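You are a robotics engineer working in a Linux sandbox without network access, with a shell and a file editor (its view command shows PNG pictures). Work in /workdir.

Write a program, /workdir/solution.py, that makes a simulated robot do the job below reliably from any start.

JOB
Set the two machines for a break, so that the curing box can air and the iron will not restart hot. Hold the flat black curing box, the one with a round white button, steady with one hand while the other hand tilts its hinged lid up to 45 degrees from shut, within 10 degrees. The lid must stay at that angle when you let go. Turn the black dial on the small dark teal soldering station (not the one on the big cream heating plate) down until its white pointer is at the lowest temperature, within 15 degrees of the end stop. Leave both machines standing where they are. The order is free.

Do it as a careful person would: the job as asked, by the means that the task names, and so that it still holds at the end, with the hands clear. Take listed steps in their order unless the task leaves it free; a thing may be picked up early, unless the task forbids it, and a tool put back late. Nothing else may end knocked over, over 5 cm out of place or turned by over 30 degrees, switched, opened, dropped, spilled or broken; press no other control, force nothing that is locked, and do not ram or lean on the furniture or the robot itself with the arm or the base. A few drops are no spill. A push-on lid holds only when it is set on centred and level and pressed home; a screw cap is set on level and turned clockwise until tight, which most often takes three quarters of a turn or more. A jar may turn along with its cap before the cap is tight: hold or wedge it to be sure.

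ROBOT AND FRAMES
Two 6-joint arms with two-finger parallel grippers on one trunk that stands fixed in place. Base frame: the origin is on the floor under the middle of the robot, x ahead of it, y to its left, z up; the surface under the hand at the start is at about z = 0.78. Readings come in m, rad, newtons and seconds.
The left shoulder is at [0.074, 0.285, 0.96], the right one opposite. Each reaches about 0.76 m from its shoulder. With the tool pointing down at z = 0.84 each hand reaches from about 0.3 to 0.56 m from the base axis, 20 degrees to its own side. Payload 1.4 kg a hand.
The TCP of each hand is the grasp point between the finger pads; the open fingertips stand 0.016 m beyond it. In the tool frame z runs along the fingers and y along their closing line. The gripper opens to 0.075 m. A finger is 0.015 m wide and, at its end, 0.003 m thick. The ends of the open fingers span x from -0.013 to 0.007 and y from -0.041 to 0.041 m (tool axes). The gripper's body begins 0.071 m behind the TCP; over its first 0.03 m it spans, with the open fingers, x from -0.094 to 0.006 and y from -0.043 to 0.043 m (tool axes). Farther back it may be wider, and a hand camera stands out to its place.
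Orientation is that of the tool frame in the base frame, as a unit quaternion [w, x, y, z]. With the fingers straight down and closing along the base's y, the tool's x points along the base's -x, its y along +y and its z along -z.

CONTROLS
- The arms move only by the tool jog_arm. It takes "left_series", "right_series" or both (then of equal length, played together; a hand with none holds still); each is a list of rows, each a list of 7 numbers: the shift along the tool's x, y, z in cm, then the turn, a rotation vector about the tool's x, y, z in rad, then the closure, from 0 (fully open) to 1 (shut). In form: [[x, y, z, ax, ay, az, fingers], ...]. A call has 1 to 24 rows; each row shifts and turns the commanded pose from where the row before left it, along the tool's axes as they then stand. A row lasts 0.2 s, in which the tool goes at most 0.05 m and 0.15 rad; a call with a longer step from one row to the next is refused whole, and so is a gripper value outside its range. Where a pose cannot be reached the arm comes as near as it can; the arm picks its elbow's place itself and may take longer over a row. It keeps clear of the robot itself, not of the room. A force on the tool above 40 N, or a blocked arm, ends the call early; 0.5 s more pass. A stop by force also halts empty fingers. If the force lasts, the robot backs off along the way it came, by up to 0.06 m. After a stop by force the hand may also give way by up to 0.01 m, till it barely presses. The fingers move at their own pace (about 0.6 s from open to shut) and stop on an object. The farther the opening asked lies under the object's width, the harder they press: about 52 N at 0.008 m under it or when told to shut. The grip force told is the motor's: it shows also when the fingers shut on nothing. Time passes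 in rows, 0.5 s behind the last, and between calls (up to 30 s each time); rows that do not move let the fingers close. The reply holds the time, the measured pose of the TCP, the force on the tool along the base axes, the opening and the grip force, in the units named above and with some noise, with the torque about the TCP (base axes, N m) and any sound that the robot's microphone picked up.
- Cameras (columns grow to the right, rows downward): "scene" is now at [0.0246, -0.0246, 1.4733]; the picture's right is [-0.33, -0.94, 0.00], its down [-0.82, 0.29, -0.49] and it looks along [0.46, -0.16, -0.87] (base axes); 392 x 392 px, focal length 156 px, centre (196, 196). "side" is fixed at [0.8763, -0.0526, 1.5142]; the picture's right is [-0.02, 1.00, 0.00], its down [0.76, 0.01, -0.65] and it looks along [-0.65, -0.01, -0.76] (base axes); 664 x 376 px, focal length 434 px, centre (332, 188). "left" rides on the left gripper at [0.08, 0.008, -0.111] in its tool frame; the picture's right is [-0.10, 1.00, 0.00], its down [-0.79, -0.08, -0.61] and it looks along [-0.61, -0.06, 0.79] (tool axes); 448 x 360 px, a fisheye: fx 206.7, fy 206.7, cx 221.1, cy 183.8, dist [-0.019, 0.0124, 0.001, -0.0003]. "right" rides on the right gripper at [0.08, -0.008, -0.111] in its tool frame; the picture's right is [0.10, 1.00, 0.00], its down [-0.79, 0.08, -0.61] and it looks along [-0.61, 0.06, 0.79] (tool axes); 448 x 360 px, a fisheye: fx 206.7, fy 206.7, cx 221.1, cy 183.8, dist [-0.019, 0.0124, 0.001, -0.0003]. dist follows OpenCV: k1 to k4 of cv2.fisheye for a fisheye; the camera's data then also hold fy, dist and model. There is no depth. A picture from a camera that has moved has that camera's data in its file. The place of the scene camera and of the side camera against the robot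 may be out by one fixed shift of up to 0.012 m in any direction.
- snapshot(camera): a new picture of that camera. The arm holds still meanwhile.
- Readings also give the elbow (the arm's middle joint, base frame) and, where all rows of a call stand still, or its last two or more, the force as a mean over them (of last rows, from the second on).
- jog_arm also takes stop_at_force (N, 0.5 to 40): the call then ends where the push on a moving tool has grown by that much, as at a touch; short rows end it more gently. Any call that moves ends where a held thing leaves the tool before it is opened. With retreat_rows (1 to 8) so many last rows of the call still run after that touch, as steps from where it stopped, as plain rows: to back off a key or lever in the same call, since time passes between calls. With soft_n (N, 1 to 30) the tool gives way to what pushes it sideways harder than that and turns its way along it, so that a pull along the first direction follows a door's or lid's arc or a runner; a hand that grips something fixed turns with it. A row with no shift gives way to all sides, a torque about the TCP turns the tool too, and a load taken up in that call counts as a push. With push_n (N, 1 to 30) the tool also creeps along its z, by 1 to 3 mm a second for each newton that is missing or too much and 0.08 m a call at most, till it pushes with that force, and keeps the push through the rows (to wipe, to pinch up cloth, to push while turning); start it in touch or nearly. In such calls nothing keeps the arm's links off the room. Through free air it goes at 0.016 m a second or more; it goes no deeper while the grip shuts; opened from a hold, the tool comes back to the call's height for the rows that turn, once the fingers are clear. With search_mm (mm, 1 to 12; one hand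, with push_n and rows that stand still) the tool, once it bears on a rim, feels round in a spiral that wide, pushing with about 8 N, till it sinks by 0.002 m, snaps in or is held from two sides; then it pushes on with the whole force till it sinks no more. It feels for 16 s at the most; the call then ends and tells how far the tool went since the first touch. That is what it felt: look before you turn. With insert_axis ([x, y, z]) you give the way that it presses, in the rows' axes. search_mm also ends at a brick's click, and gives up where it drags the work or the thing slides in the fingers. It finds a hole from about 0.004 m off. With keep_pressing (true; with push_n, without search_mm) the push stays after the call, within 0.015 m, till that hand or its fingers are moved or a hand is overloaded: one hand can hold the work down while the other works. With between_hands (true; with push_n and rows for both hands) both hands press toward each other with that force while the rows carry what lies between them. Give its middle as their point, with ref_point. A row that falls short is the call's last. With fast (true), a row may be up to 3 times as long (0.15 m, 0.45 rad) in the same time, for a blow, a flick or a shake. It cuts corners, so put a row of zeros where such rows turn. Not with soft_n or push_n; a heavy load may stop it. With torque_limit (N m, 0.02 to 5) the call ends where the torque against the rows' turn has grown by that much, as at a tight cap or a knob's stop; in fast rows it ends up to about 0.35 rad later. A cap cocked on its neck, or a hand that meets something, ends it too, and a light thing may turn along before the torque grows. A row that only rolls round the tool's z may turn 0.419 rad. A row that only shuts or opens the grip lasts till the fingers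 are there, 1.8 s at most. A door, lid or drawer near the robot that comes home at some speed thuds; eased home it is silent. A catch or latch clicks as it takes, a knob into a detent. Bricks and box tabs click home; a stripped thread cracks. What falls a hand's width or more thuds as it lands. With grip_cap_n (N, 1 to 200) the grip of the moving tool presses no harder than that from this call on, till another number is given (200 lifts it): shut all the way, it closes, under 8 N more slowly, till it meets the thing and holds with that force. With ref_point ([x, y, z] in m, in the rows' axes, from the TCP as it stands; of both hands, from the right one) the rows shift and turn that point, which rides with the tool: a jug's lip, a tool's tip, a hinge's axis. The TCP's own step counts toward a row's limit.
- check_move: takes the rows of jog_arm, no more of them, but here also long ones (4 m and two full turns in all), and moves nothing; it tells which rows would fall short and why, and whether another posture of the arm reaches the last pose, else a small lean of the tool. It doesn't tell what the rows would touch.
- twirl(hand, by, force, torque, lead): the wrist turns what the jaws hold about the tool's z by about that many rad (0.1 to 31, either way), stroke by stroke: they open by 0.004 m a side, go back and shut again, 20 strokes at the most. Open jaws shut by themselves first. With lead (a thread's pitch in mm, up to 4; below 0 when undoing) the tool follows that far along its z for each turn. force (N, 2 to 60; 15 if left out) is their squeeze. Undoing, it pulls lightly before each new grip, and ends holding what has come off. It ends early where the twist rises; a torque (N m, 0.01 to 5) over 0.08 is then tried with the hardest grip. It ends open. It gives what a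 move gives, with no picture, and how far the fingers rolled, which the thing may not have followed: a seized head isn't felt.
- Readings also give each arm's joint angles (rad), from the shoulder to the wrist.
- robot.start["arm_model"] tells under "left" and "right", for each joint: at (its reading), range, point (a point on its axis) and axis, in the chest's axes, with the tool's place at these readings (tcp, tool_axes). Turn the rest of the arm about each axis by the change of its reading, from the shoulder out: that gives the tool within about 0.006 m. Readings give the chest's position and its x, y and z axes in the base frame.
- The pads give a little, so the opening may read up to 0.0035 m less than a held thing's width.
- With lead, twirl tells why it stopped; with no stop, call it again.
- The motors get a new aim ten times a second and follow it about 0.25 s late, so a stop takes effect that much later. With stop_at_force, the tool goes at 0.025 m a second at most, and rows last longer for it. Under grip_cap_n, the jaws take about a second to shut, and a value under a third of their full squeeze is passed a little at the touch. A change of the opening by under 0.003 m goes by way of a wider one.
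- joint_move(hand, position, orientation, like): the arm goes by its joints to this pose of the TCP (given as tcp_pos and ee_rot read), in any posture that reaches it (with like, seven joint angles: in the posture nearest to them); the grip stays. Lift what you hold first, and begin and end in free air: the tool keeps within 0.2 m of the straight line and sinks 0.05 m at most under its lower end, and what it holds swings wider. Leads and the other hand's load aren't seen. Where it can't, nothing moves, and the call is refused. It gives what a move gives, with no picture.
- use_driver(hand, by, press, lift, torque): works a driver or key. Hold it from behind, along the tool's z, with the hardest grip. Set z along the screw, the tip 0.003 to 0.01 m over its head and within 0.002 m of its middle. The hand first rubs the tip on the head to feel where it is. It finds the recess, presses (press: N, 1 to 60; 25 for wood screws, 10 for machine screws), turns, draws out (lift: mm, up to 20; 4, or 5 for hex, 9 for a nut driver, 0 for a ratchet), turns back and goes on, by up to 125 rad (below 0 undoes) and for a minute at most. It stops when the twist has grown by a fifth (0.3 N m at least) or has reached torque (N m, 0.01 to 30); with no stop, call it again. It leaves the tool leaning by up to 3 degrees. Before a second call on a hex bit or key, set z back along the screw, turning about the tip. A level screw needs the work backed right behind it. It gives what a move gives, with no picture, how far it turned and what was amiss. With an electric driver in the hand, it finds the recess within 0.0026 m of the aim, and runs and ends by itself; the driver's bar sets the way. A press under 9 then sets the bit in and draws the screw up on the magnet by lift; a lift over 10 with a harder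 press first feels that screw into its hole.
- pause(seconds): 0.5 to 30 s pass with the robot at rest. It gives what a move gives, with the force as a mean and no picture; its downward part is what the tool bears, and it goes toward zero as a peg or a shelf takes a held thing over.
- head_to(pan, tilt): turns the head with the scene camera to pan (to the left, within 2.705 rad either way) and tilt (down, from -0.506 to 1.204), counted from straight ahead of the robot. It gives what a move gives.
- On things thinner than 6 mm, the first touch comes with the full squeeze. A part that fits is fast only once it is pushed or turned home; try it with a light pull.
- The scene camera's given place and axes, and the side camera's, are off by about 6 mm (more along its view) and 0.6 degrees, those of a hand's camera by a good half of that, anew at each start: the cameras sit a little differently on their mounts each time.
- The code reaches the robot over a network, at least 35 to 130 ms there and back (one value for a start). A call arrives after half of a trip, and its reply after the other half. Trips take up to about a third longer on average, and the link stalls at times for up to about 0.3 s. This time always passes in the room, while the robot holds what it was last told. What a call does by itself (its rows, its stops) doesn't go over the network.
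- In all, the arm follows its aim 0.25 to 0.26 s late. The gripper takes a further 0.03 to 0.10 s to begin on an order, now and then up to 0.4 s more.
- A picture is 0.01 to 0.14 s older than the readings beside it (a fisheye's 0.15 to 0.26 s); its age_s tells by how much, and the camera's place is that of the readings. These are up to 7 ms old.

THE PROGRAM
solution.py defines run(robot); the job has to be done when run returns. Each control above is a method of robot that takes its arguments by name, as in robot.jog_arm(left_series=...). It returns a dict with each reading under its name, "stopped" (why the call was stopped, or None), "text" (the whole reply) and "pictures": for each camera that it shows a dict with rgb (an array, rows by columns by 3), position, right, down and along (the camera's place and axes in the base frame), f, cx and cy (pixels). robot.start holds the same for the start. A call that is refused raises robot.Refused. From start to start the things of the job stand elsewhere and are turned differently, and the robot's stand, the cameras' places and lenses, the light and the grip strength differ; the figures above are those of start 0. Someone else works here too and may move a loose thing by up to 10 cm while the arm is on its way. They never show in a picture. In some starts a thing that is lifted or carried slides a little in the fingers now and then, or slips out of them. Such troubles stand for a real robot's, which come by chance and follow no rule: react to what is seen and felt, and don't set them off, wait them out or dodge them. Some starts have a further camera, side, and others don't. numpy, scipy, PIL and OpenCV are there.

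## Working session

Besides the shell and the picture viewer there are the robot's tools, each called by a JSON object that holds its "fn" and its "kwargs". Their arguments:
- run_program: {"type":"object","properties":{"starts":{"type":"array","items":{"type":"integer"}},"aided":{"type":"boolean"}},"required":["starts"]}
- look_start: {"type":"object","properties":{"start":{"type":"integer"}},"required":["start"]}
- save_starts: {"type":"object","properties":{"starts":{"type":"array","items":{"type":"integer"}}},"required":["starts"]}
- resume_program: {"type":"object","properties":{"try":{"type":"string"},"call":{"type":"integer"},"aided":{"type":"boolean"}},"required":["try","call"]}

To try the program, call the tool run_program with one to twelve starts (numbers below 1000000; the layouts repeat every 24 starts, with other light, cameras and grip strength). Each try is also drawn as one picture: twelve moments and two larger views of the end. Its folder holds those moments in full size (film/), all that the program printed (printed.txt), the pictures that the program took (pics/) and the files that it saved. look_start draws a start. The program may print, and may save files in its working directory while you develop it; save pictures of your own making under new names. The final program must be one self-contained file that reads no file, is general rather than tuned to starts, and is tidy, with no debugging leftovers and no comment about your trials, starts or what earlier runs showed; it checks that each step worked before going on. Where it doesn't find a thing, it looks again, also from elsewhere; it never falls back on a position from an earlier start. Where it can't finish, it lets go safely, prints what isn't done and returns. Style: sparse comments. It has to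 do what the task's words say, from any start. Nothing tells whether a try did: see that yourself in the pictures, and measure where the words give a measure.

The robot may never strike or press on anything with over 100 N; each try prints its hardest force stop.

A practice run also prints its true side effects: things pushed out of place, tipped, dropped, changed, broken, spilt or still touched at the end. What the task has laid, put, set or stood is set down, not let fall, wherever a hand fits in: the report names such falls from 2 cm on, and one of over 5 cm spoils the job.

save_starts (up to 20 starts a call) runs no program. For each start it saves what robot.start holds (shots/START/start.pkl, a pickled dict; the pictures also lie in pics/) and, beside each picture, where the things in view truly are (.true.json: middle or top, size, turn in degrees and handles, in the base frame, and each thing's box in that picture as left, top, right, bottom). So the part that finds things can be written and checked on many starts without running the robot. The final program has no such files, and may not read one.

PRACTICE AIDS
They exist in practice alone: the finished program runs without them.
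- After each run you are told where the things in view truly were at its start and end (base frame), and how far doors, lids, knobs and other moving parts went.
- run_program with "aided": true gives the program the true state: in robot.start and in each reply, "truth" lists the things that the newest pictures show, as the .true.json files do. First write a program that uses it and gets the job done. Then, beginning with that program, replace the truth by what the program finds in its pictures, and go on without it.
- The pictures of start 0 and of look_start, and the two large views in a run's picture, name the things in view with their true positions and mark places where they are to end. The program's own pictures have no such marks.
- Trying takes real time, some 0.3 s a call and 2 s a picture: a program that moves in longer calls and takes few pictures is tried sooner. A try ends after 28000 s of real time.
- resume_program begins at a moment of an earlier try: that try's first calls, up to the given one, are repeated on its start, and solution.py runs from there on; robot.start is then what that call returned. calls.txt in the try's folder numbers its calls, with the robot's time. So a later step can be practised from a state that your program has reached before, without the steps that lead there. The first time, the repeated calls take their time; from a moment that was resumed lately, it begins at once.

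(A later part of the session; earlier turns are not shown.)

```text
truly, at the start (base frame, m): UV curing box middle [0.541, -0.117, 0.799], turned -103.0 degrees; curing box lid middle [0.544, -0.1, 0.819], turned to -0.0 degrees (shut 0.0, open 100.0); temperature dial middle [0.614, 0.033, 0.839], turned to 70.0 degrees (shut 0.0, open 240.0); soldering iron middle [0.321, 0.103, 0.795], turned -101.0 degrees; heating plate dial middle [0.355, -0.415, 0.836], turned to 0.0 degrees (shut 0.0, open 240.0); wide rubber offcut middle [0.39, 0.046, 0.785], turned 0.0 degrees; small black phone middle [0.361, -0.013, 0.784], turned -86.0 degrees; tin heat shield middle [0.392, 0.123, 0.788], turned -90.0 degrees; flat file middle [0.412, 0.048, 0.789], turned -83.0 degrees; tweezers arm middle [0.411, 0.123, 0.793], turned to -0.0 degrees (shut 0.0, open 5.0); red soldering pad middle [0.372, 0.17, 0.785], turned -92.0 degrees; curved tweezers middle [0.413, 0.132, 0.792], turned -55.0 degrees; blue phone mainboard middle [0.325, 0.22, 0.79], turned -73.0 degrees; red precision screwdriver middle [0.448, 0.043, 0.793], turned -97.0 degrees; small lithium cell middle [0.441, 0.119, 0.79], turned -140.0 degrees; heating plate switch middle [0.357, -0.482, 0.827], turned to -12.0 degrees (shut -12.0, open 12.0)
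truly, at the end (base frame, m): UV curing box middle [0.541, -0.118, 0.799], turned -103.0 degrees; curing box lid middle [0.556, -0.103, 0.851], turned to 43.6 degrees (shut 0.0, open 100.0); temperature dial middle [0.615, 0.033, 0.839], turned to 1.6 degrees (shut 0.0, open 240.0); blue phone mainboard middle [0.325, 0.22, 0.79], turned -73.0 degrees; scorched rubber block middle [0.409, 0.295, 0.787], turned 0.0 degrees; heating plate dial middle [0.355, -0.415, 0.836], turned to 0.0 degrees (shut 0.0, open 240.0); red soldering pad middle [0.372, 0.17, 0.785], turned -92.0 degrees; long rubber block middle [0.417, 0.325, 0.787], turned 0.0 degrees; silicone work mat middle [0.414, 0.184, 0.784], turned -92.0 degrees; white earbud middle [0.47, 0.219, 0.791], turned -102.0 degrees; charging board middle [0.353, 0.364, 0.781], turned -28.0 degrees; plastic pry stick middle [0.477, 0.193, 0.79], turned -28.0 degrees; tweezers arm middle [0.411, 0.123, 0.793], turned to -0.0 degrees (shut 0.0, open 5.0); tin heat shield middle [0.392, 0.123, 0.788], turned -90.0 degrees; curved tweezers middle [0.413, 0.132, 0.792], turned -55.0 degrees; opened neckband module middle [0.478, 0.166, 0.791], turned -57.0 degrees
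truly, parts that move: curing box lid turns from 0 (shut) to 100 (open) degrees: -0 at the start, -0 to 43.8 on the way, 43.6 at the end; temperature dial turns from 0 (shut) to 240 (open) degrees: 70 at the start, 1.6 to 70 on the way, 1.6 at the end; heating plate dial turns from 0 (shut) to 240 (open) degrees: 0 at the start, 0 to 0 on the way, 0 at the end; tweezers arm turns from 0 (shut) to 5 (open) degrees: -0 at the start, -0 to -0 on the way, -0 at the end; heating plate switch turns from -12 (shut) to 12 (open) degrees: -12 at the start, -12 to -12 on the way, -12 at the end; curing box button slides from 0 (shut) to 2 (open) mm: -0 at the start, -0 to -0 on the way, -0 at the end; soldering station switch turns from -12 (shut) to 12 (open) degrees: -12 at the start, -12 to -12 on the way, -12 at the end; middle mat lid turns from 0 (shut) to 130 (open) degrees: -0 at the start, -0 to -0 on the way, -0 at the end

start 122: the program ran to its end; ended at 157 s after 116 calls; force stops 0; side effects: none; picture: runs/034_start122/film.png
truly, at the start (base frame, m): UV curing box middle [0.414, -0.142, 0.795], turned -30.0 degrees; curing box lid middle [0.399, -0.134, 0.815], turned to -0.0 degrees (shut 0.0, open 100.0); temperature dial middle [0.614, 0.083, 0.839], turned to 70.0 degrees (shut 0.0, open 240.0); soldering iron middle [0.321, 0.153, 0.795], turned -101.0 degrees; heating plate dial middle [0.355, -0.365, 0.836], turned to 0.0 degrees (shut 0.0, open 240.0); small black phone middle [0.361, 0.037, 0.784], turned -86.0 degrees; wide rubber offcut middle [0.39, 0.096, 0.785], turned 0.0 degrees; flat file middle [0.412, 0.098, 0.789], turned -83.0 degrees; curing box button middle [0.459, -0.189, 0.811], slid to -0.0 (shut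 0.0, open 0.002); tin heat shield middle [0.392, 0.173, 0.788], turned -90.0 degrees; tweezers arm middle [0.411, 0.173, 0.793], turned to -0.0 degrees (shut 0.0, open 5.0); curved tweezers middle [0.413, 0.182, 0.792], turned -55.0 degrees; red precision screwdriver middle [0.448, 0.093, 0.793], turned -97.0 degrees; heating plate switch middle [0.357, -0.432, 0.827], turned to -12.0 degrees (shut -12.0, open 12.0); red soldering pad middle [0.372, 0.22, 0.785], turned -92.0 degrees; small lithium cell middle [0.441, 0.169, 0.79], turned -140.0 degrees
truly, at the end (base frame, m): UV curing box middle [0.414, -0.141, 0.795], turned -30.0 degrees; curing box lid middle [0.406, -0.121, 0.849], turned to 46.1 degrees (shut 0.0, open 100.0); temperature dial middle [0.614, 0.083, 0.839], turned to 0.4 degrees (shut 0.0, open 240.0); heating plate dial middle [0.355, -0.365, 0.836], turned to 0.0 degrees (shut 0.0, open 240.0); blue phone mainboard middle [0.325, 0.27, 0.79], turned -73.0 degrees; red soldering pad middle [0.372, 0.22, 0.785], turned -92.0 degrees; curing box button middle [0.459, -0.189, 0.811], slid to -0.0 (shut 0.0, open 0.002); tweezers arm middle [0.411, 0.173, 0.793], turned to -0.0 degrees (shut 0.0, open 5.0); tin heat shield middle [0.392, 0.173, 0.788], turned -90.0 degrees; silicone work mat middle [0.415, 0.234, 0.784], turned -92.0 degrees; curved tweezers middle [0.413, 0.182, 0.792], turned -55.0 degrees; soldering iron middle [0.321, 0.153, 0.795], turned -101.0 degrees; scorched rubber block middle [0.409, 0.345, 0.787], turned 0.0 degrees; white earbud middle [0.47, 0.269, 0.791], turned -102.0 degrees; small lithium cell middle [0.441, 0.169, 0.79], turned -140.0 degrees; opened neckband module middle [0.478, 0.216, 0.791], turned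 -57.0 degrees
truly, parts that move: curing box lid turns from 0 (shut) to 100 (open) degrees: -0 at the start, -0 to 46.2 on the way, 46.1 at the end; temperature dial turns from 0 (shut) to 240 (open) degrees: 70 at the start, 0.4 to 70.3 on the way, 0.4 at the end; heating plate dial turns from 0 (shut) to 240 (open) degrees: 0 at the start, 0 to 0 on the way, 0 at the end; curing box button slides from 0 (shut) to 2 (open) mm: -0 at the start, -0 to -0 on the way, -0 at the end; tweezers arm turns from 0 (shut) to 5 (open) degrees: -0 at the start, -0 to -0 on the way, -0 at the end; heating plate switch turns from -12 (shut) to 12 (open) degrees: -12 at the start, -12 to -12 on the way, -12 at the end; left mat lid turns from 0 (shut) to 130 (open) degrees: -0 at the start, -0 to -0 on the way, -0 at the end; soldering station switch turns from -12 (shut) to 12 (open) degrees: -12 at the start, -12 to -12 on the way, -12 at the end

start 123: the program ran to its end; ended at 217 s after 157 calls; force stops 0; side effects: none; picture: runs/034_start123/film.png
truly, at the start (base frame, m): UV curing box middle [0.557, -0.047, 0.799], turned 1.0 degrees; curing box lid middle [0.541, -0.049, 0.82], turned to -0.0 degrees (shut 0.0, open 100.0); temperature dial middle [0.614, 0.083, 0.839], turned to 70.0 degrees (shut 0.0, open 240.0); heating plate dial middle [0.355, -0.365, 0.836], turned to 0.0 degrees (shut 0.0, open 240.0); charging board middle [0.353, 0.414, 0.781], turned -28.0 degrees; heating plate switch middle [0.357, -0.432, 0.827], turned to -12.0 degrees (shut -12.0, open 12.0); white supply lead middle [0.401, 0.53, 0.844]; scorched rubber block middle [0.409, 0.345, 0.787], turned 0.0 degrees; blue phone mainboard middle [0.325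, 0.27, 0.79], turned -73.0 degrees; long rubber block middle [0.417, 0.375, 0.787], turned 0.0 degrees; tan supply lead middle [0.415, 0.528, 0.845]; loudspeaker module middle [0.396, 0.446, 0.785], turned -28.0 degrees; copper heat spreader middle [0.388, 0.457, 0.78], turned -12.0 degrees; red supply lead middle [0.388, 0.54, 0.832]; beige supply lead middle [0.409, 0.538, 0.84]; screen heating plate middle [0.45, -0.39, 0.806], turned -90.0 degrees
truly, at the end (base frame, m): UV curing box middle [0.557, -0.047, 0.799], turned 1.0 degrees; curing box lid middle [0.542, -0.035, 0.852], turned to 43.1 degrees (shut 0.0, open 100.0); temperature dial middle [0.614, 0.083, 0.839], turned to 0.0 degrees (shut 0.0, open 240.0); heating plate dial middle [0.355, -0.365, 0.836], turned to 0.0 degrees (shut 0.0, open 240.0); blue phone mainboard middle [0.325, 0.27, 0.79], turned -73.0 degrees; red soldering pad middle [0.372, 0.22, 0.785], turned -92.0 degrees; key flex strip middle [0.408, 0.203, 0.788], turned -42.0 degrees; tweezers arm middle [0.411, 0.173, 0.793], turned to -0.0 degrees (shut 0.0, open 5.0); tin heat shield middle [0.392, 0.173, 0.788], turned -90.0 degrees; silicone work mat middle [0.415, 0.234, 0.784], turned -92.0 degrees; curved tweezers middle [0.413, 0.182, 0.792], turned -55.0 degrees; earpiece speaker middle [0.457, 0.256, 0.789], turned -66.0 degrees; soldering iron middle [0.321, 0.153, 0.795], turned -101.0 degrees; scorched rubber block middle [0.409, 0.345, 0.787], turned 0.0 degrees; white earbud middle [0.47, 0.269, 0.791], turned -102.0 degrees; heating plate switch middle [0.357, -0.432, 0.827], turned to -12.0 degrees (shut -12.0, open 12.0)
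truly, parts that move: curing box lid turns from 0 (shut) to 100 (open) degrees: -0 at the start, -0 to 43.3 on the way, 43.1 at the end; temperature dial turns from 0 (shut) to 240 (open) degrees: 70 at the start, -0 to 75.5 on the way, 0 at the end; heating plate dial turns from 0 (shut) to 240 (open) degrees: 0 at the start, 0 to 0 on the way, 0 at the end; heating plate switch turns from -12 (shut) to 12 (open) degrees: -12 at the start, -12 to -12 on the way, -12 at the end; tweezers arm turns from 0 (shut) to 5 (open) degrees: -0 at the start, -0 to -0 on the way, -0 at the end; soldering station switch turns from -12 (shut) to 12 (open) degrees: -12 at the start, -12 to -12 on the way, -12 at the end; right mat lid turns from 0 (shut) to 130 (open) degrees: -0 at the start, -0 to -0 on the way, -0 at the end; middle mat lid turns from 0 (shut) to 130 (open) degrees: -0 at the start, -0 to -0 on the way, -0 at the end

start 124: the program ran to its end; ended at 310 s after 213 calls; force stops 0; side effects: none; picture: runs/034_start124/film.png
truly, at the start (base frame, m): UV curing box middle [0.526, -0.085, 0.799], turned 13.0 degrees; curing box lid middle [0.509, -0.09, 0.819], turned to -0.0 degrees (shut 0.0, open 100.0); temperature dial middle [0.614, 0.083, 0.839], turned to 70.0 degrees (shut 0.0, open 240.0); soldering iron middle [0.321, 0.153, 0.795], turned -101.0 degrees; small black phone middle [0.361, 0.037, 0.784], turned -86.0 degrees; wide rubber offcut middle [0.39, 0.096, 0.785], turned 0.0 degrees; flat file middle [0.412, 0.098, 0.789], turned -83.0 degrees; tin heat shield middle [0.392, 0.173, 0.788], turned -90.0 degrees; tweezers arm middle [0.411, 0.173, 0.793], turned to -0.0 degrees (shut 0.0, open 5.0); curved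 tweezers middle [0.413, 0.182, 0.792], turned -55.0 degrees; red soldering pad middle [0.372, 0.22, 0.785], turned -92.0 degrees; red precision screwdriver middle [0.448, 0.093, 0.793], turned -97.0 degrees; blue phone mainboard middle [0.325, 0.27, 0.79], turned -73.0 degrees; small lithium cell middle [0.441, 0.169, 0.79], turned -140.0 degrees; heating plate dial middle [0.355, -0.365, 0.836], turned to 0.0 degrees (shut 0.0, open 240.0); paper warranty label middle [0.464, 0.024, 0.783], its own corners [[0.446, 0.036, 0.784], [0.465, 0.001, 0.78], [0.482, 0.011, 0.781], [0.463, 0.046, 0.784]], 100% lying open
truly, at the end (base frame, m): UV curing box middle [0.525, -0.084, 0.799], turned 10.0 degrees; curing box lid middle [0.506, -0.076, 0.851], turned to 42.6 degrees (shut 0.0, open 100.0); temperature dial middle [0.617, 0.082, 0.839], turned to 4.8 degrees (shut 0.0, open 240.0); heating plate dial middle [0.355, -0.365, 0.836], turned to 0.0 degrees (shut 0.0, open 240.0); blue phone mainboard middle [0.325, 0.27, 0.79], turned -73.0 degrees; red soldering pad middle [0.372, 0.22, 0.785], turned -92.0 degrees; key flex strip middle [0.408, 0.203, 0.788], turned -42.0 degrees; tiny screw middle [0.427, 0.208, 0.789], turned -120.0 degrees; silicone work mat middle [0.415, 0.234, 0.784], turned -92.0 degrees; tweezers arm middle [0.411, 0.173, 0.793], turned to -0.0 degrees (shut 0.0, open 5.0); tin heat shield middle [0.392, 0.173, 0.788], turned -90.0 degrees; curved tweezers middle [0.413, 0.182, 0.792], turned -55.0 degrees; earpiece speaker middle [0.457, 0.256, 0.789], turned -66.0 degrees; scorched rubber block middle [0.409, 0.345, 0.787], turned 0.0 degrees; white earbud middle [0.47, 0.269, 0.791], turned -102.0 degrees; soldering iron middle [0.321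, 0.153, 0.795], turned -101.0 degrees
truly, parts that move: curing box lid turns from 0 (shut) to 100 (open) degrees: -0 at the start, -0 to 42.7 on the way, 42.6 at the end; temperature dial turns from 0 (shut) to 240 (open) degrees: 70 at the start, 4.8 to 75.6 on the way, 4.8 at the end; tweezers arm turns from 0 (shut) to 5 (open) degrees: -0 at the start, -0 to -0 on the way, -0 at the end; heating plate dial turns from 0 (shut) to 240 (open) degrees: 0 at the start, 0 to 0 on the way, 0 at the end; left mat lid turns from 0 (shut) to 130 (open) degrees: -0 at the start, -0 to -0 on the way, -0 at the end; middle mat lid turns from 0 (shut) to 130 (open) degrees: -0 at the start, -0 to -0 on the way, -0 at the end; soldering station switch turns from -12 (shut) to 12 (open) degrees: -12 at the start, -12 to -12 on the way, -12 at the end; right mat lid turns from 0 (shut) to 130 (open) degrees: -0 at the start, -0 to -0 on the way, -0 at the end

start 125: the program ran to its end; ended at 154 s after 116 calls; force stops 0; side effects: none; picture: runs/034_start125/film.png
truly, at the start (base frame, m): UV curing box middle [0.536, -0.058, 0.799], turned -171.0 degrees; curing box lid middle [0.553, -0.054, 0.819], turned to -0.0 degrees (shut 0.0, open 100.0); temperature dial middle [0.614, 0.083, 0.839], turned to 70.0 degrees (shut 0.0, open 240.0); white supply lead middle [0.401, 0.53, 0.844]; tan supply lead middle [0.415, 0.528, 0.845]; red supply lead middle [0.388, 0.54, 0.832]; charging board middle [0.353, 0.414, 0.781], turned -28.0 degrees; beige supply lead middle [0.409, 0.538, 0.84]; earbud case lid middle [0.368, 0.566, 0.823], turned to -0.0 degrees (shut 0.0, open 105.0); loudspeaker module middle [0.396, 0.446, 0.785], turned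 -28.0 degrees; copper heat spreader middle [0.388, 0.457, 0.78], turned -12.0 degrees; phone back cover middle [0.398, 0.469, 0.784], turned -121.0 degrees; earbud charging case middle [0.368, 0.566, 0.808], turned -112.0 degrees; long rubber block middle [0.417, 0.375, 0.787], turned 0.0 degrees; heating plate dial middle [0.355, -0.365, 0.836], turned to 0.0 degrees (shut 0.0, open 240.0); scorched rubber block middle [0.409, 0.345, 0.787], turned 0.0 degrees
truly, at the end (base frame, m): UV curing box middle [0.536, -0.058, 0.799], turned -172.0 degrees; curing box lid middle [0.554, -0.069, 0.854], turned to 47.5 degrees (shut 0.0, open 100.0); temperature dial middle [0.614, 0.083, 0.839], turned to -0.0 degrees (shut 0.0, open 240.0); heating plate dial middle [0.355, -0.365, 0.836], turned to 0.0 degrees (shut 0.0, open 240.0); blue phone mainboard middle [0.325, 0.27, 0.79], turned -73.0 degrees; red soldering pad middle [0.372, 0.22, 0.785], turned -92.0 degrees; tweezers arm middle [0.411, 0.173, 0.793], turned to -0.0 degrees (shut 0.0, open 5.0); tin heat shield middle [0.392, 0.173, 0.788], turned -90.0 degrees; silicone work mat middle [0.415, 0.234, 0.784], turned -92.0 degrees; curved tweezers middle [0.413, 0.182, 0.792], turned -55.0 degrees; soldering iron middle [0.321, 0.153, 0.795], turned -101.0 degrees; heating plate switch middle [0.357, -0.432, 0.827], turned to -12.0 degrees (shut -12.0, open 12.0); white earbud middle [0.47, 0.269, 0.791], turned -102.0 degrees; scorched rubber block middle [0.409, 0.345, 0.787], turned 0.0 degrees; small lithium cell middle [0.441, 0.169, 0.79], turned -140.0 degrees; opened neckband module middle [0.478, 0.216, 0.791], turned -57.0 degrees
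truly, parts that move: curing box lid turns from 0 (shut) to 100 (open) degrees: -0 at the start, -0 to 47.6 on the way, 47.5 at the end; temperature dial turns from 0 (shut) to 240 (open) degrees: 70 at the start, -0 to 70.1 on the way, -0 at the end; earbud case lid turns from 0 (shut) to 105 (open) degrees: -0 at the start, -0 to -0 on the way, -0 at the end; heating plate dial turns from 0 (shut) to 240 (open) degrees: 0 at the start, 0 to 0 on the way, 0 at the end; tweezers arm turns from 0 (shut) to 5 (open) degrees: -0 at the start, -0 to -0 on the way, -0 at the end; fan rotor turns from 0 (shut) to 360 (open) degrees: -0 at the start, -0 to -0 on the way, -0 at the end; curing box button slides from 0 (shut) to 2 (open) mm: -0 at the start, -0 to -0 on the way, -0 at the end; heating plate switch turns from -12 (shut) to 12 (open) degrees: -12 at the start, -12 to -12 on the way, -12 at the end

start 133: the simulator could not run this start; take another
```

```bash
cd /workdir && cmp solution.py dev/keep/v033.py && wc solution.py && grep -nE "open\(|pickle|truth|np\.load|imread|imwrite" solution.py; grep -n "#" solution.py | head -60
```

```text
 1300  7820 60868 solution.py
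86:# ---------------------------------------------------------------- the arms' build
97:# Balls (x, y, z, radius in mm, tool axes) that fill a shut finger and the rest of the hand.
200:# ---------------------------------------------------------------- models of the machines
319:# The origin is the dial's foot; at angle 0 the pointer is at the lowest temperature.
340:# The bench with its clutter, and the robot's crossbeam and mast (base frame).
361:# ---------------------------------------------------------------- seeing
365:# A hand camera's place, and the outline of an open finger as that camera sees it (tool axes).
650:# ---------------------------------------------------------------- the robot
808:# ---------------------------------------------------------------- looking around
810:# Heading (toward the hand's own side), lean and distance from the shoulder.
896:# ---------------------------------------------------------------- planning
903:# Points on the surface of the shut fingers, from their ends back (tool axes).
1114:# ---------------------------------------------------------------- the job
1168:    lean, first, stroke = plan_dial(rig.things, hand, angle - 2 * DEG)  # turning past the stop would drag the station
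1176:        rig.settle(hand, station.pose @ grasp, 0.003)  # the camera is too low to see the station's top
```

{"fn": "run_program", "kwargs": {"starts": [157]}}

```text
start 157: the simulator could not run this start; take another
```

{"fn": "run_program", "kwargs": {"starts": [181,205,229]}}

```text
start 181: the simulator could not run this start; take another

start 205: the simulator could not run this start; take another

start 229: the simulator could not run this start; take another
```

{"fn": "run_program", "kwargs": {"starts": [253,277,301,325]}}

```text
start 253: the simulator could not run this start; take another

start 277: the simulator could not run this start; take another

start 301: the program ran to its end; ended at 206 s after 155 calls; force stops 0; side effects: none; picture: runs/037_start301/film.png
truly, at the start (base frame, m): UV curing box middle [0.357, 0.335, 0.799], turned -87.0 degrees; curing box lid middle [0.355, 0.353, 0.819], turned to -0.0 degrees (shut 0.0, open 100.0); temperature dial middle [0.305, 0.492, 0.839], turned to 70.0 degrees (shut 0.0, open 240.0); paper warranty label middle [0.271, 0.324, 0.781], its own corners [[0.253, 0.312, 0.78], [0.292, 0.317, 0.78], [0.29, 0.337, 0.78], [0.25, 0.332, 0.78]], 100% lying open; soldering iron cord middle [0.299, 0.336, 0.785]; spare part pack middle [0.239, 0.371, 0.782], turned 45.0 degrees; curing box button middle [0.343, 0.271, 0.815], slid to -0.0 (shut 0.0, open 0.002); small black phone middle [0.16, 0.279, 0.784], turned -42.0 degrees; flat file middle [0.155, 0.358, 0.788], turned -39.0 degrees; wide rubber offcut middle [0.139, 0.34, 0.785], turned 45.0 degrees; red precision screwdriver middle [0.181, 0.377, 0.793], turned -52.0 degrees; right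 mat lid middle [0.217, 0.412, 0.787], turned to -0.0 degrees (shut 0.0, open 130.0); middle mat lid middle [0.193, 0.439, 0.787], turned to -0.0 degrees (shut 0.0, open 130.0); soldering station switch middle [0.335, 0.45, 0.83], turned to -12.0 degrees (shut -12.0, open 12.0); left mat lid middle [0.169, 0.467, 0.787], turned to -0.0 degrees (shut 0.0, open 130.0); soldering station middle [0.322, 0.484, 0.804], turned -45.0 degrees
truly, at the end (base frame, m): UV curing box middle [0.357, 0.336, 0.799], turned -86.0 degrees; curing box lid middle [0.37, 0.355, 0.853], turned to 46.9 degrees (shut 0.0, open 100.0); temperature dial middle [0.305, 0.492, 0.839], turned to 0.0 degrees (shut 0.0, open 240.0); curing box button middle [0.343, 0.272, 0.815], slid to -0.0 (shut 0.0, open 0.002); fan rotor middle [0.506, 0.25, 0.847], turned to -0.0 degrees (shut 0.0, open 360.0); fume fan middle [0.495, 0.24, 0.842], turned -45.0 degrees; soldering iron cord middle [0.299, 0.337, 0.785]; paper warranty label middle [0.271, 0.324, 0.781], its own corners [[0.253, 0.312, 0.78], [0.292, 0.317, 0.78], [0.29, 0.337, 0.78], [0.25, 0.332, 0.78]], 100% lying open; soldering station switch middle [0.335, 0.45, 0.83], turned to -12.0 degrees (shut -12.0, open 12.0); fume fan switch middle [0.503, 0.198, 0.796], turned to -12.0 degrees (shut -12.0, open 12.0); curing box cord middle [0.463, 0.36, 0.792]; motors drawer middle [0.515, -0.407, 0.844], slid to 0.0 (shut 0.0, open 0.11); spare part pack middle [0.239, 0.371, 0.782], turned 45.0 degrees; earbuds drawer middle [0.437, -0.484, 0.844], slid to 0.0 (shut 0.0, open 0.11); small black phone middle [0.16, 0.279, 0.784], turned -42.0 degrees; soldering station cord middle [0.428, 0.454, 0.799]
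truly, parts that move: curing box lid turns from 0 (shut) to 100 (open) degrees: -0 at the start, -0 to 47.2 on the way, 46.9 at the end; temperature dial turns from 0 (shut) to 240 (open) degrees: 70 at the start, -0 to 70 on the way, 0 at the end; curing box button slides from 0 (shut) to 2 (open) mm: -0 at the start, -0 to -0 on the way, -0 at the end; right mat lid turns from 0 (shut) to 130 (open) degrees: -0 at the start, -0 to -0 on the way, -0 at the end; middle mat lid turns from 0 (shut) to 130 (open) degrees: -0 at the start, -0 to -0 on the way, -0 at the end; soldering station switch turns from -12 (shut) to 12 (open) degrees: -12 at the start, -12 to -12 on the way, -12 at the end; left mat lid turns from 0 (shut) to 130 (open) degrees: -0 at the start, -0 to -0 on the way, -0 at the end; fan rotor turns from 0 (shut) to 360 (open) degrees: -0 at the start, -0 to -0 on the way, -0 at the end

start 325: the program ran to its end; ended at 160 s after 130 calls; force stops 0; side effects: none; picture: runs/037_start325/film.png
truly, at the start (base frame, m): UV curing box middle [0.356, 0.335, 0.799], turned -86.0 degrees; curing box lid middle [0.354, 0.353, 0.819], turned to -0.0 degrees (shut 0.0, open 100.0); temperature dial middle [0.305, 0.492, 0.839], turned to 70.0 degrees (shut 0.0, open 240.0); paper warranty label middle [0.194, 0.313, 0.794], its own corners [[0.174, 0.305, 0.789], [0.201, 0.333, 0.788], [0.214, 0.322, 0.799], [0.186, 0.293, 0.8]], 94% lying open; soldering iron cord middle [0.298, 0.336, 0.785]; spare part pack middle [0.239, 0.371, 0.782], turned 45.0 degrees; curing box button middle [0.343, 0.272, 0.815], slid to -0.0 (shut 0.0, open 0.002); small black phone middle [0.16, 0.279, 0.784], turned -42.0 degrees; flat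 file middle [0.155, 0.358, 0.788], turned -39.0 degrees; wide rubber offcut middle [0.139, 0.34, 0.785], turned 45.0 degrees; red precision screwdriver middle [0.181, 0.377, 0.793], turned -52.0 degrees; right mat lid middle [0.217, 0.412, 0.787], turned to -0.0 degrees (shut 0.0, open 130.0); middle mat lid middle [0.193, 0.439, 0.787], turned to -0.0 degrees (shut 0.0, open 130.0); SIM card holder middle [0.165, 0.432, 0.783], turned -57.0 degrees; soldering station switch middle [0.335, 0.45, 0.83], turned to -12.0 degrees (shut -12.0, open 12.0); small lithium cell middle [0.124, 0.428, 0.789], turned -95.0 degrees
truly, at the end (base frame, m): UV curing box middle [0.357, 0.336, 0.799], turned -87.0 degrees; curing box lid middle [0.368, 0.354, 0.851], turned to 43.1 degrees (shut 0.0, open 100.0); temperature dial middle [0.305, 0.492, 0.839], turned to 0.0 degrees (shut 0.0, open 240.0); curing box button middle [0.342, 0.272, 0.815], slid to -0.0 (shut 0.0, open 0.002); fan rotor middle [0.506, 0.25, 0.847], turned to -0.0 degrees (shut 0.0, open 360.0); fume fan middle [0.495, 0.24, 0.842], turned -45.0 degrees; soldering iron cord middle [0.299, 0.336, 0.785]; fume fan switch middle [0.503, 0.198, 0.796], turned to -12.0 degrees (shut -12.0, open 12.0); curing box cord middle [0.462, 0.359, 0.792]; motors drawer middle [0.515, -0.407, 0.844], slid to 0.0 (shut 0.0, open 0.11); soldering station switch middle [0.335, 0.45, 0.83], turned to -12.0 degrees (shut -12.0, open 12.0); paper warranty label middle [0.194, 0.313, 0.794], its own corners [[0.174, 0.305, 0.789], [0.201, 0.333, 0.788], [0.214, 0.322, 0.799], [0.186, 0.293, 0.8]], 94% lying open; spare part pack middle [0.239, 0.371, 0.782], turned 45.0 degrees; earbuds drawer middle [0.437, -0.484, 0.844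], slid to 0.0 (shut 0.0, open 0.11); small black phone middle [0.16, 0.279, 0.784], turned -42.0 degrees; heating plate switch middle [0.488, -0.053, 0.827], turned to -12.0 degrees (shut -12.0, open 12.0)
truly, parts that move: curing box lid turns from 0 (shut) to 100 (open) degrees: -0 at the start, -0 to 43.5 on the way, 43.1 at the end; temperature dial turns from 0 (shut) to 240 (open) degrees: 70 at the start, -0 to 70 on the way, 0 at the end; curing box button slides from 0 (shut) to 2 (open) mm: -0 at the start, -0 to -0 on the way, -0 at the end; right mat lid turns from 0 (shut) to 130 (open) degrees: -0 at the start, -0 to -0 on the way, -0 at the end; middle mat lid turns from 0 (shut) to 130 (open) degrees: -0 at the start, -0 to -0 on the way, -0 at the end; soldering station switch turns from -12 (shut) to 12 (open) degrees: -12 at the start, -12 to -12 on the way, -12 at the end; fan rotor turns from 0 (shut) to 360 (open) degrees: -0 at the start, -0 to -0 on the way, -0 at the end; earbuds drawer slides from 0 (shut) to 110 (open) mm: 0 at the start, 0 to 0 on the way, 0 at the end
```

```bash
cd /workdir && ls; ls -d */*_{13,37,61,85,109,133,157}* 2>/dev/null | head -20; ls tries 2>/dev/null | tail -40; ls shots | tr '\n' ' '
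```

```text
dev
pics
resumed
runs
shots
solution.py
src
start0
0 1 10 11 12 13 14 15 16 17 18 19 2 20 21 22 23 3 4 5 6 7 8 9 
```

View /workdir/runs/037_start301/film.png

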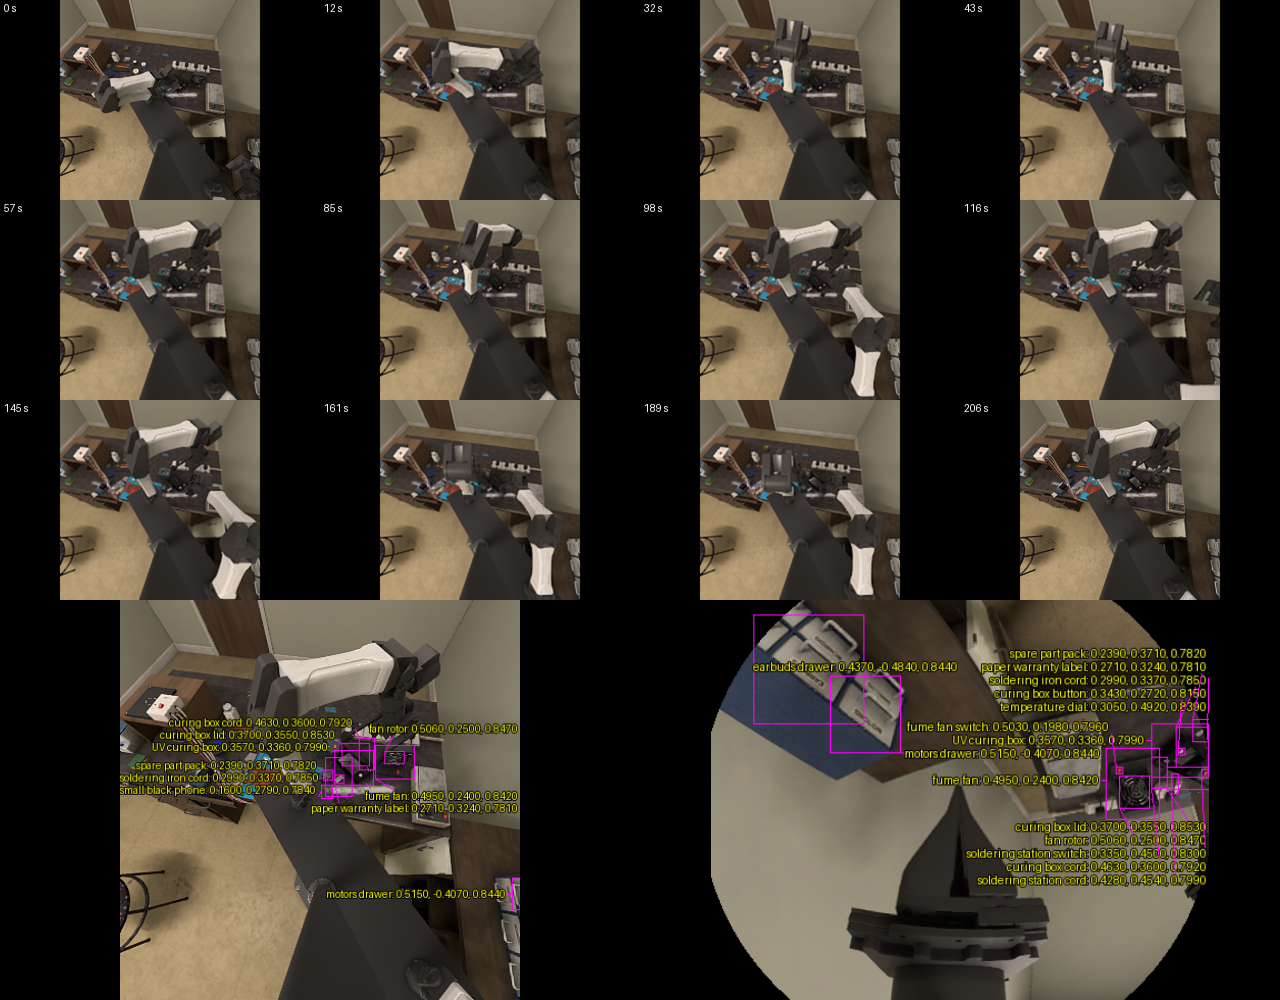

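```bash
cd /workdir && cat runs/037_start301/printed.txt; echo ---; cat runs/037_start325/printed.txt; cmp solution.py dev/keep/v033.py && echo same
```

```text
---
same
```

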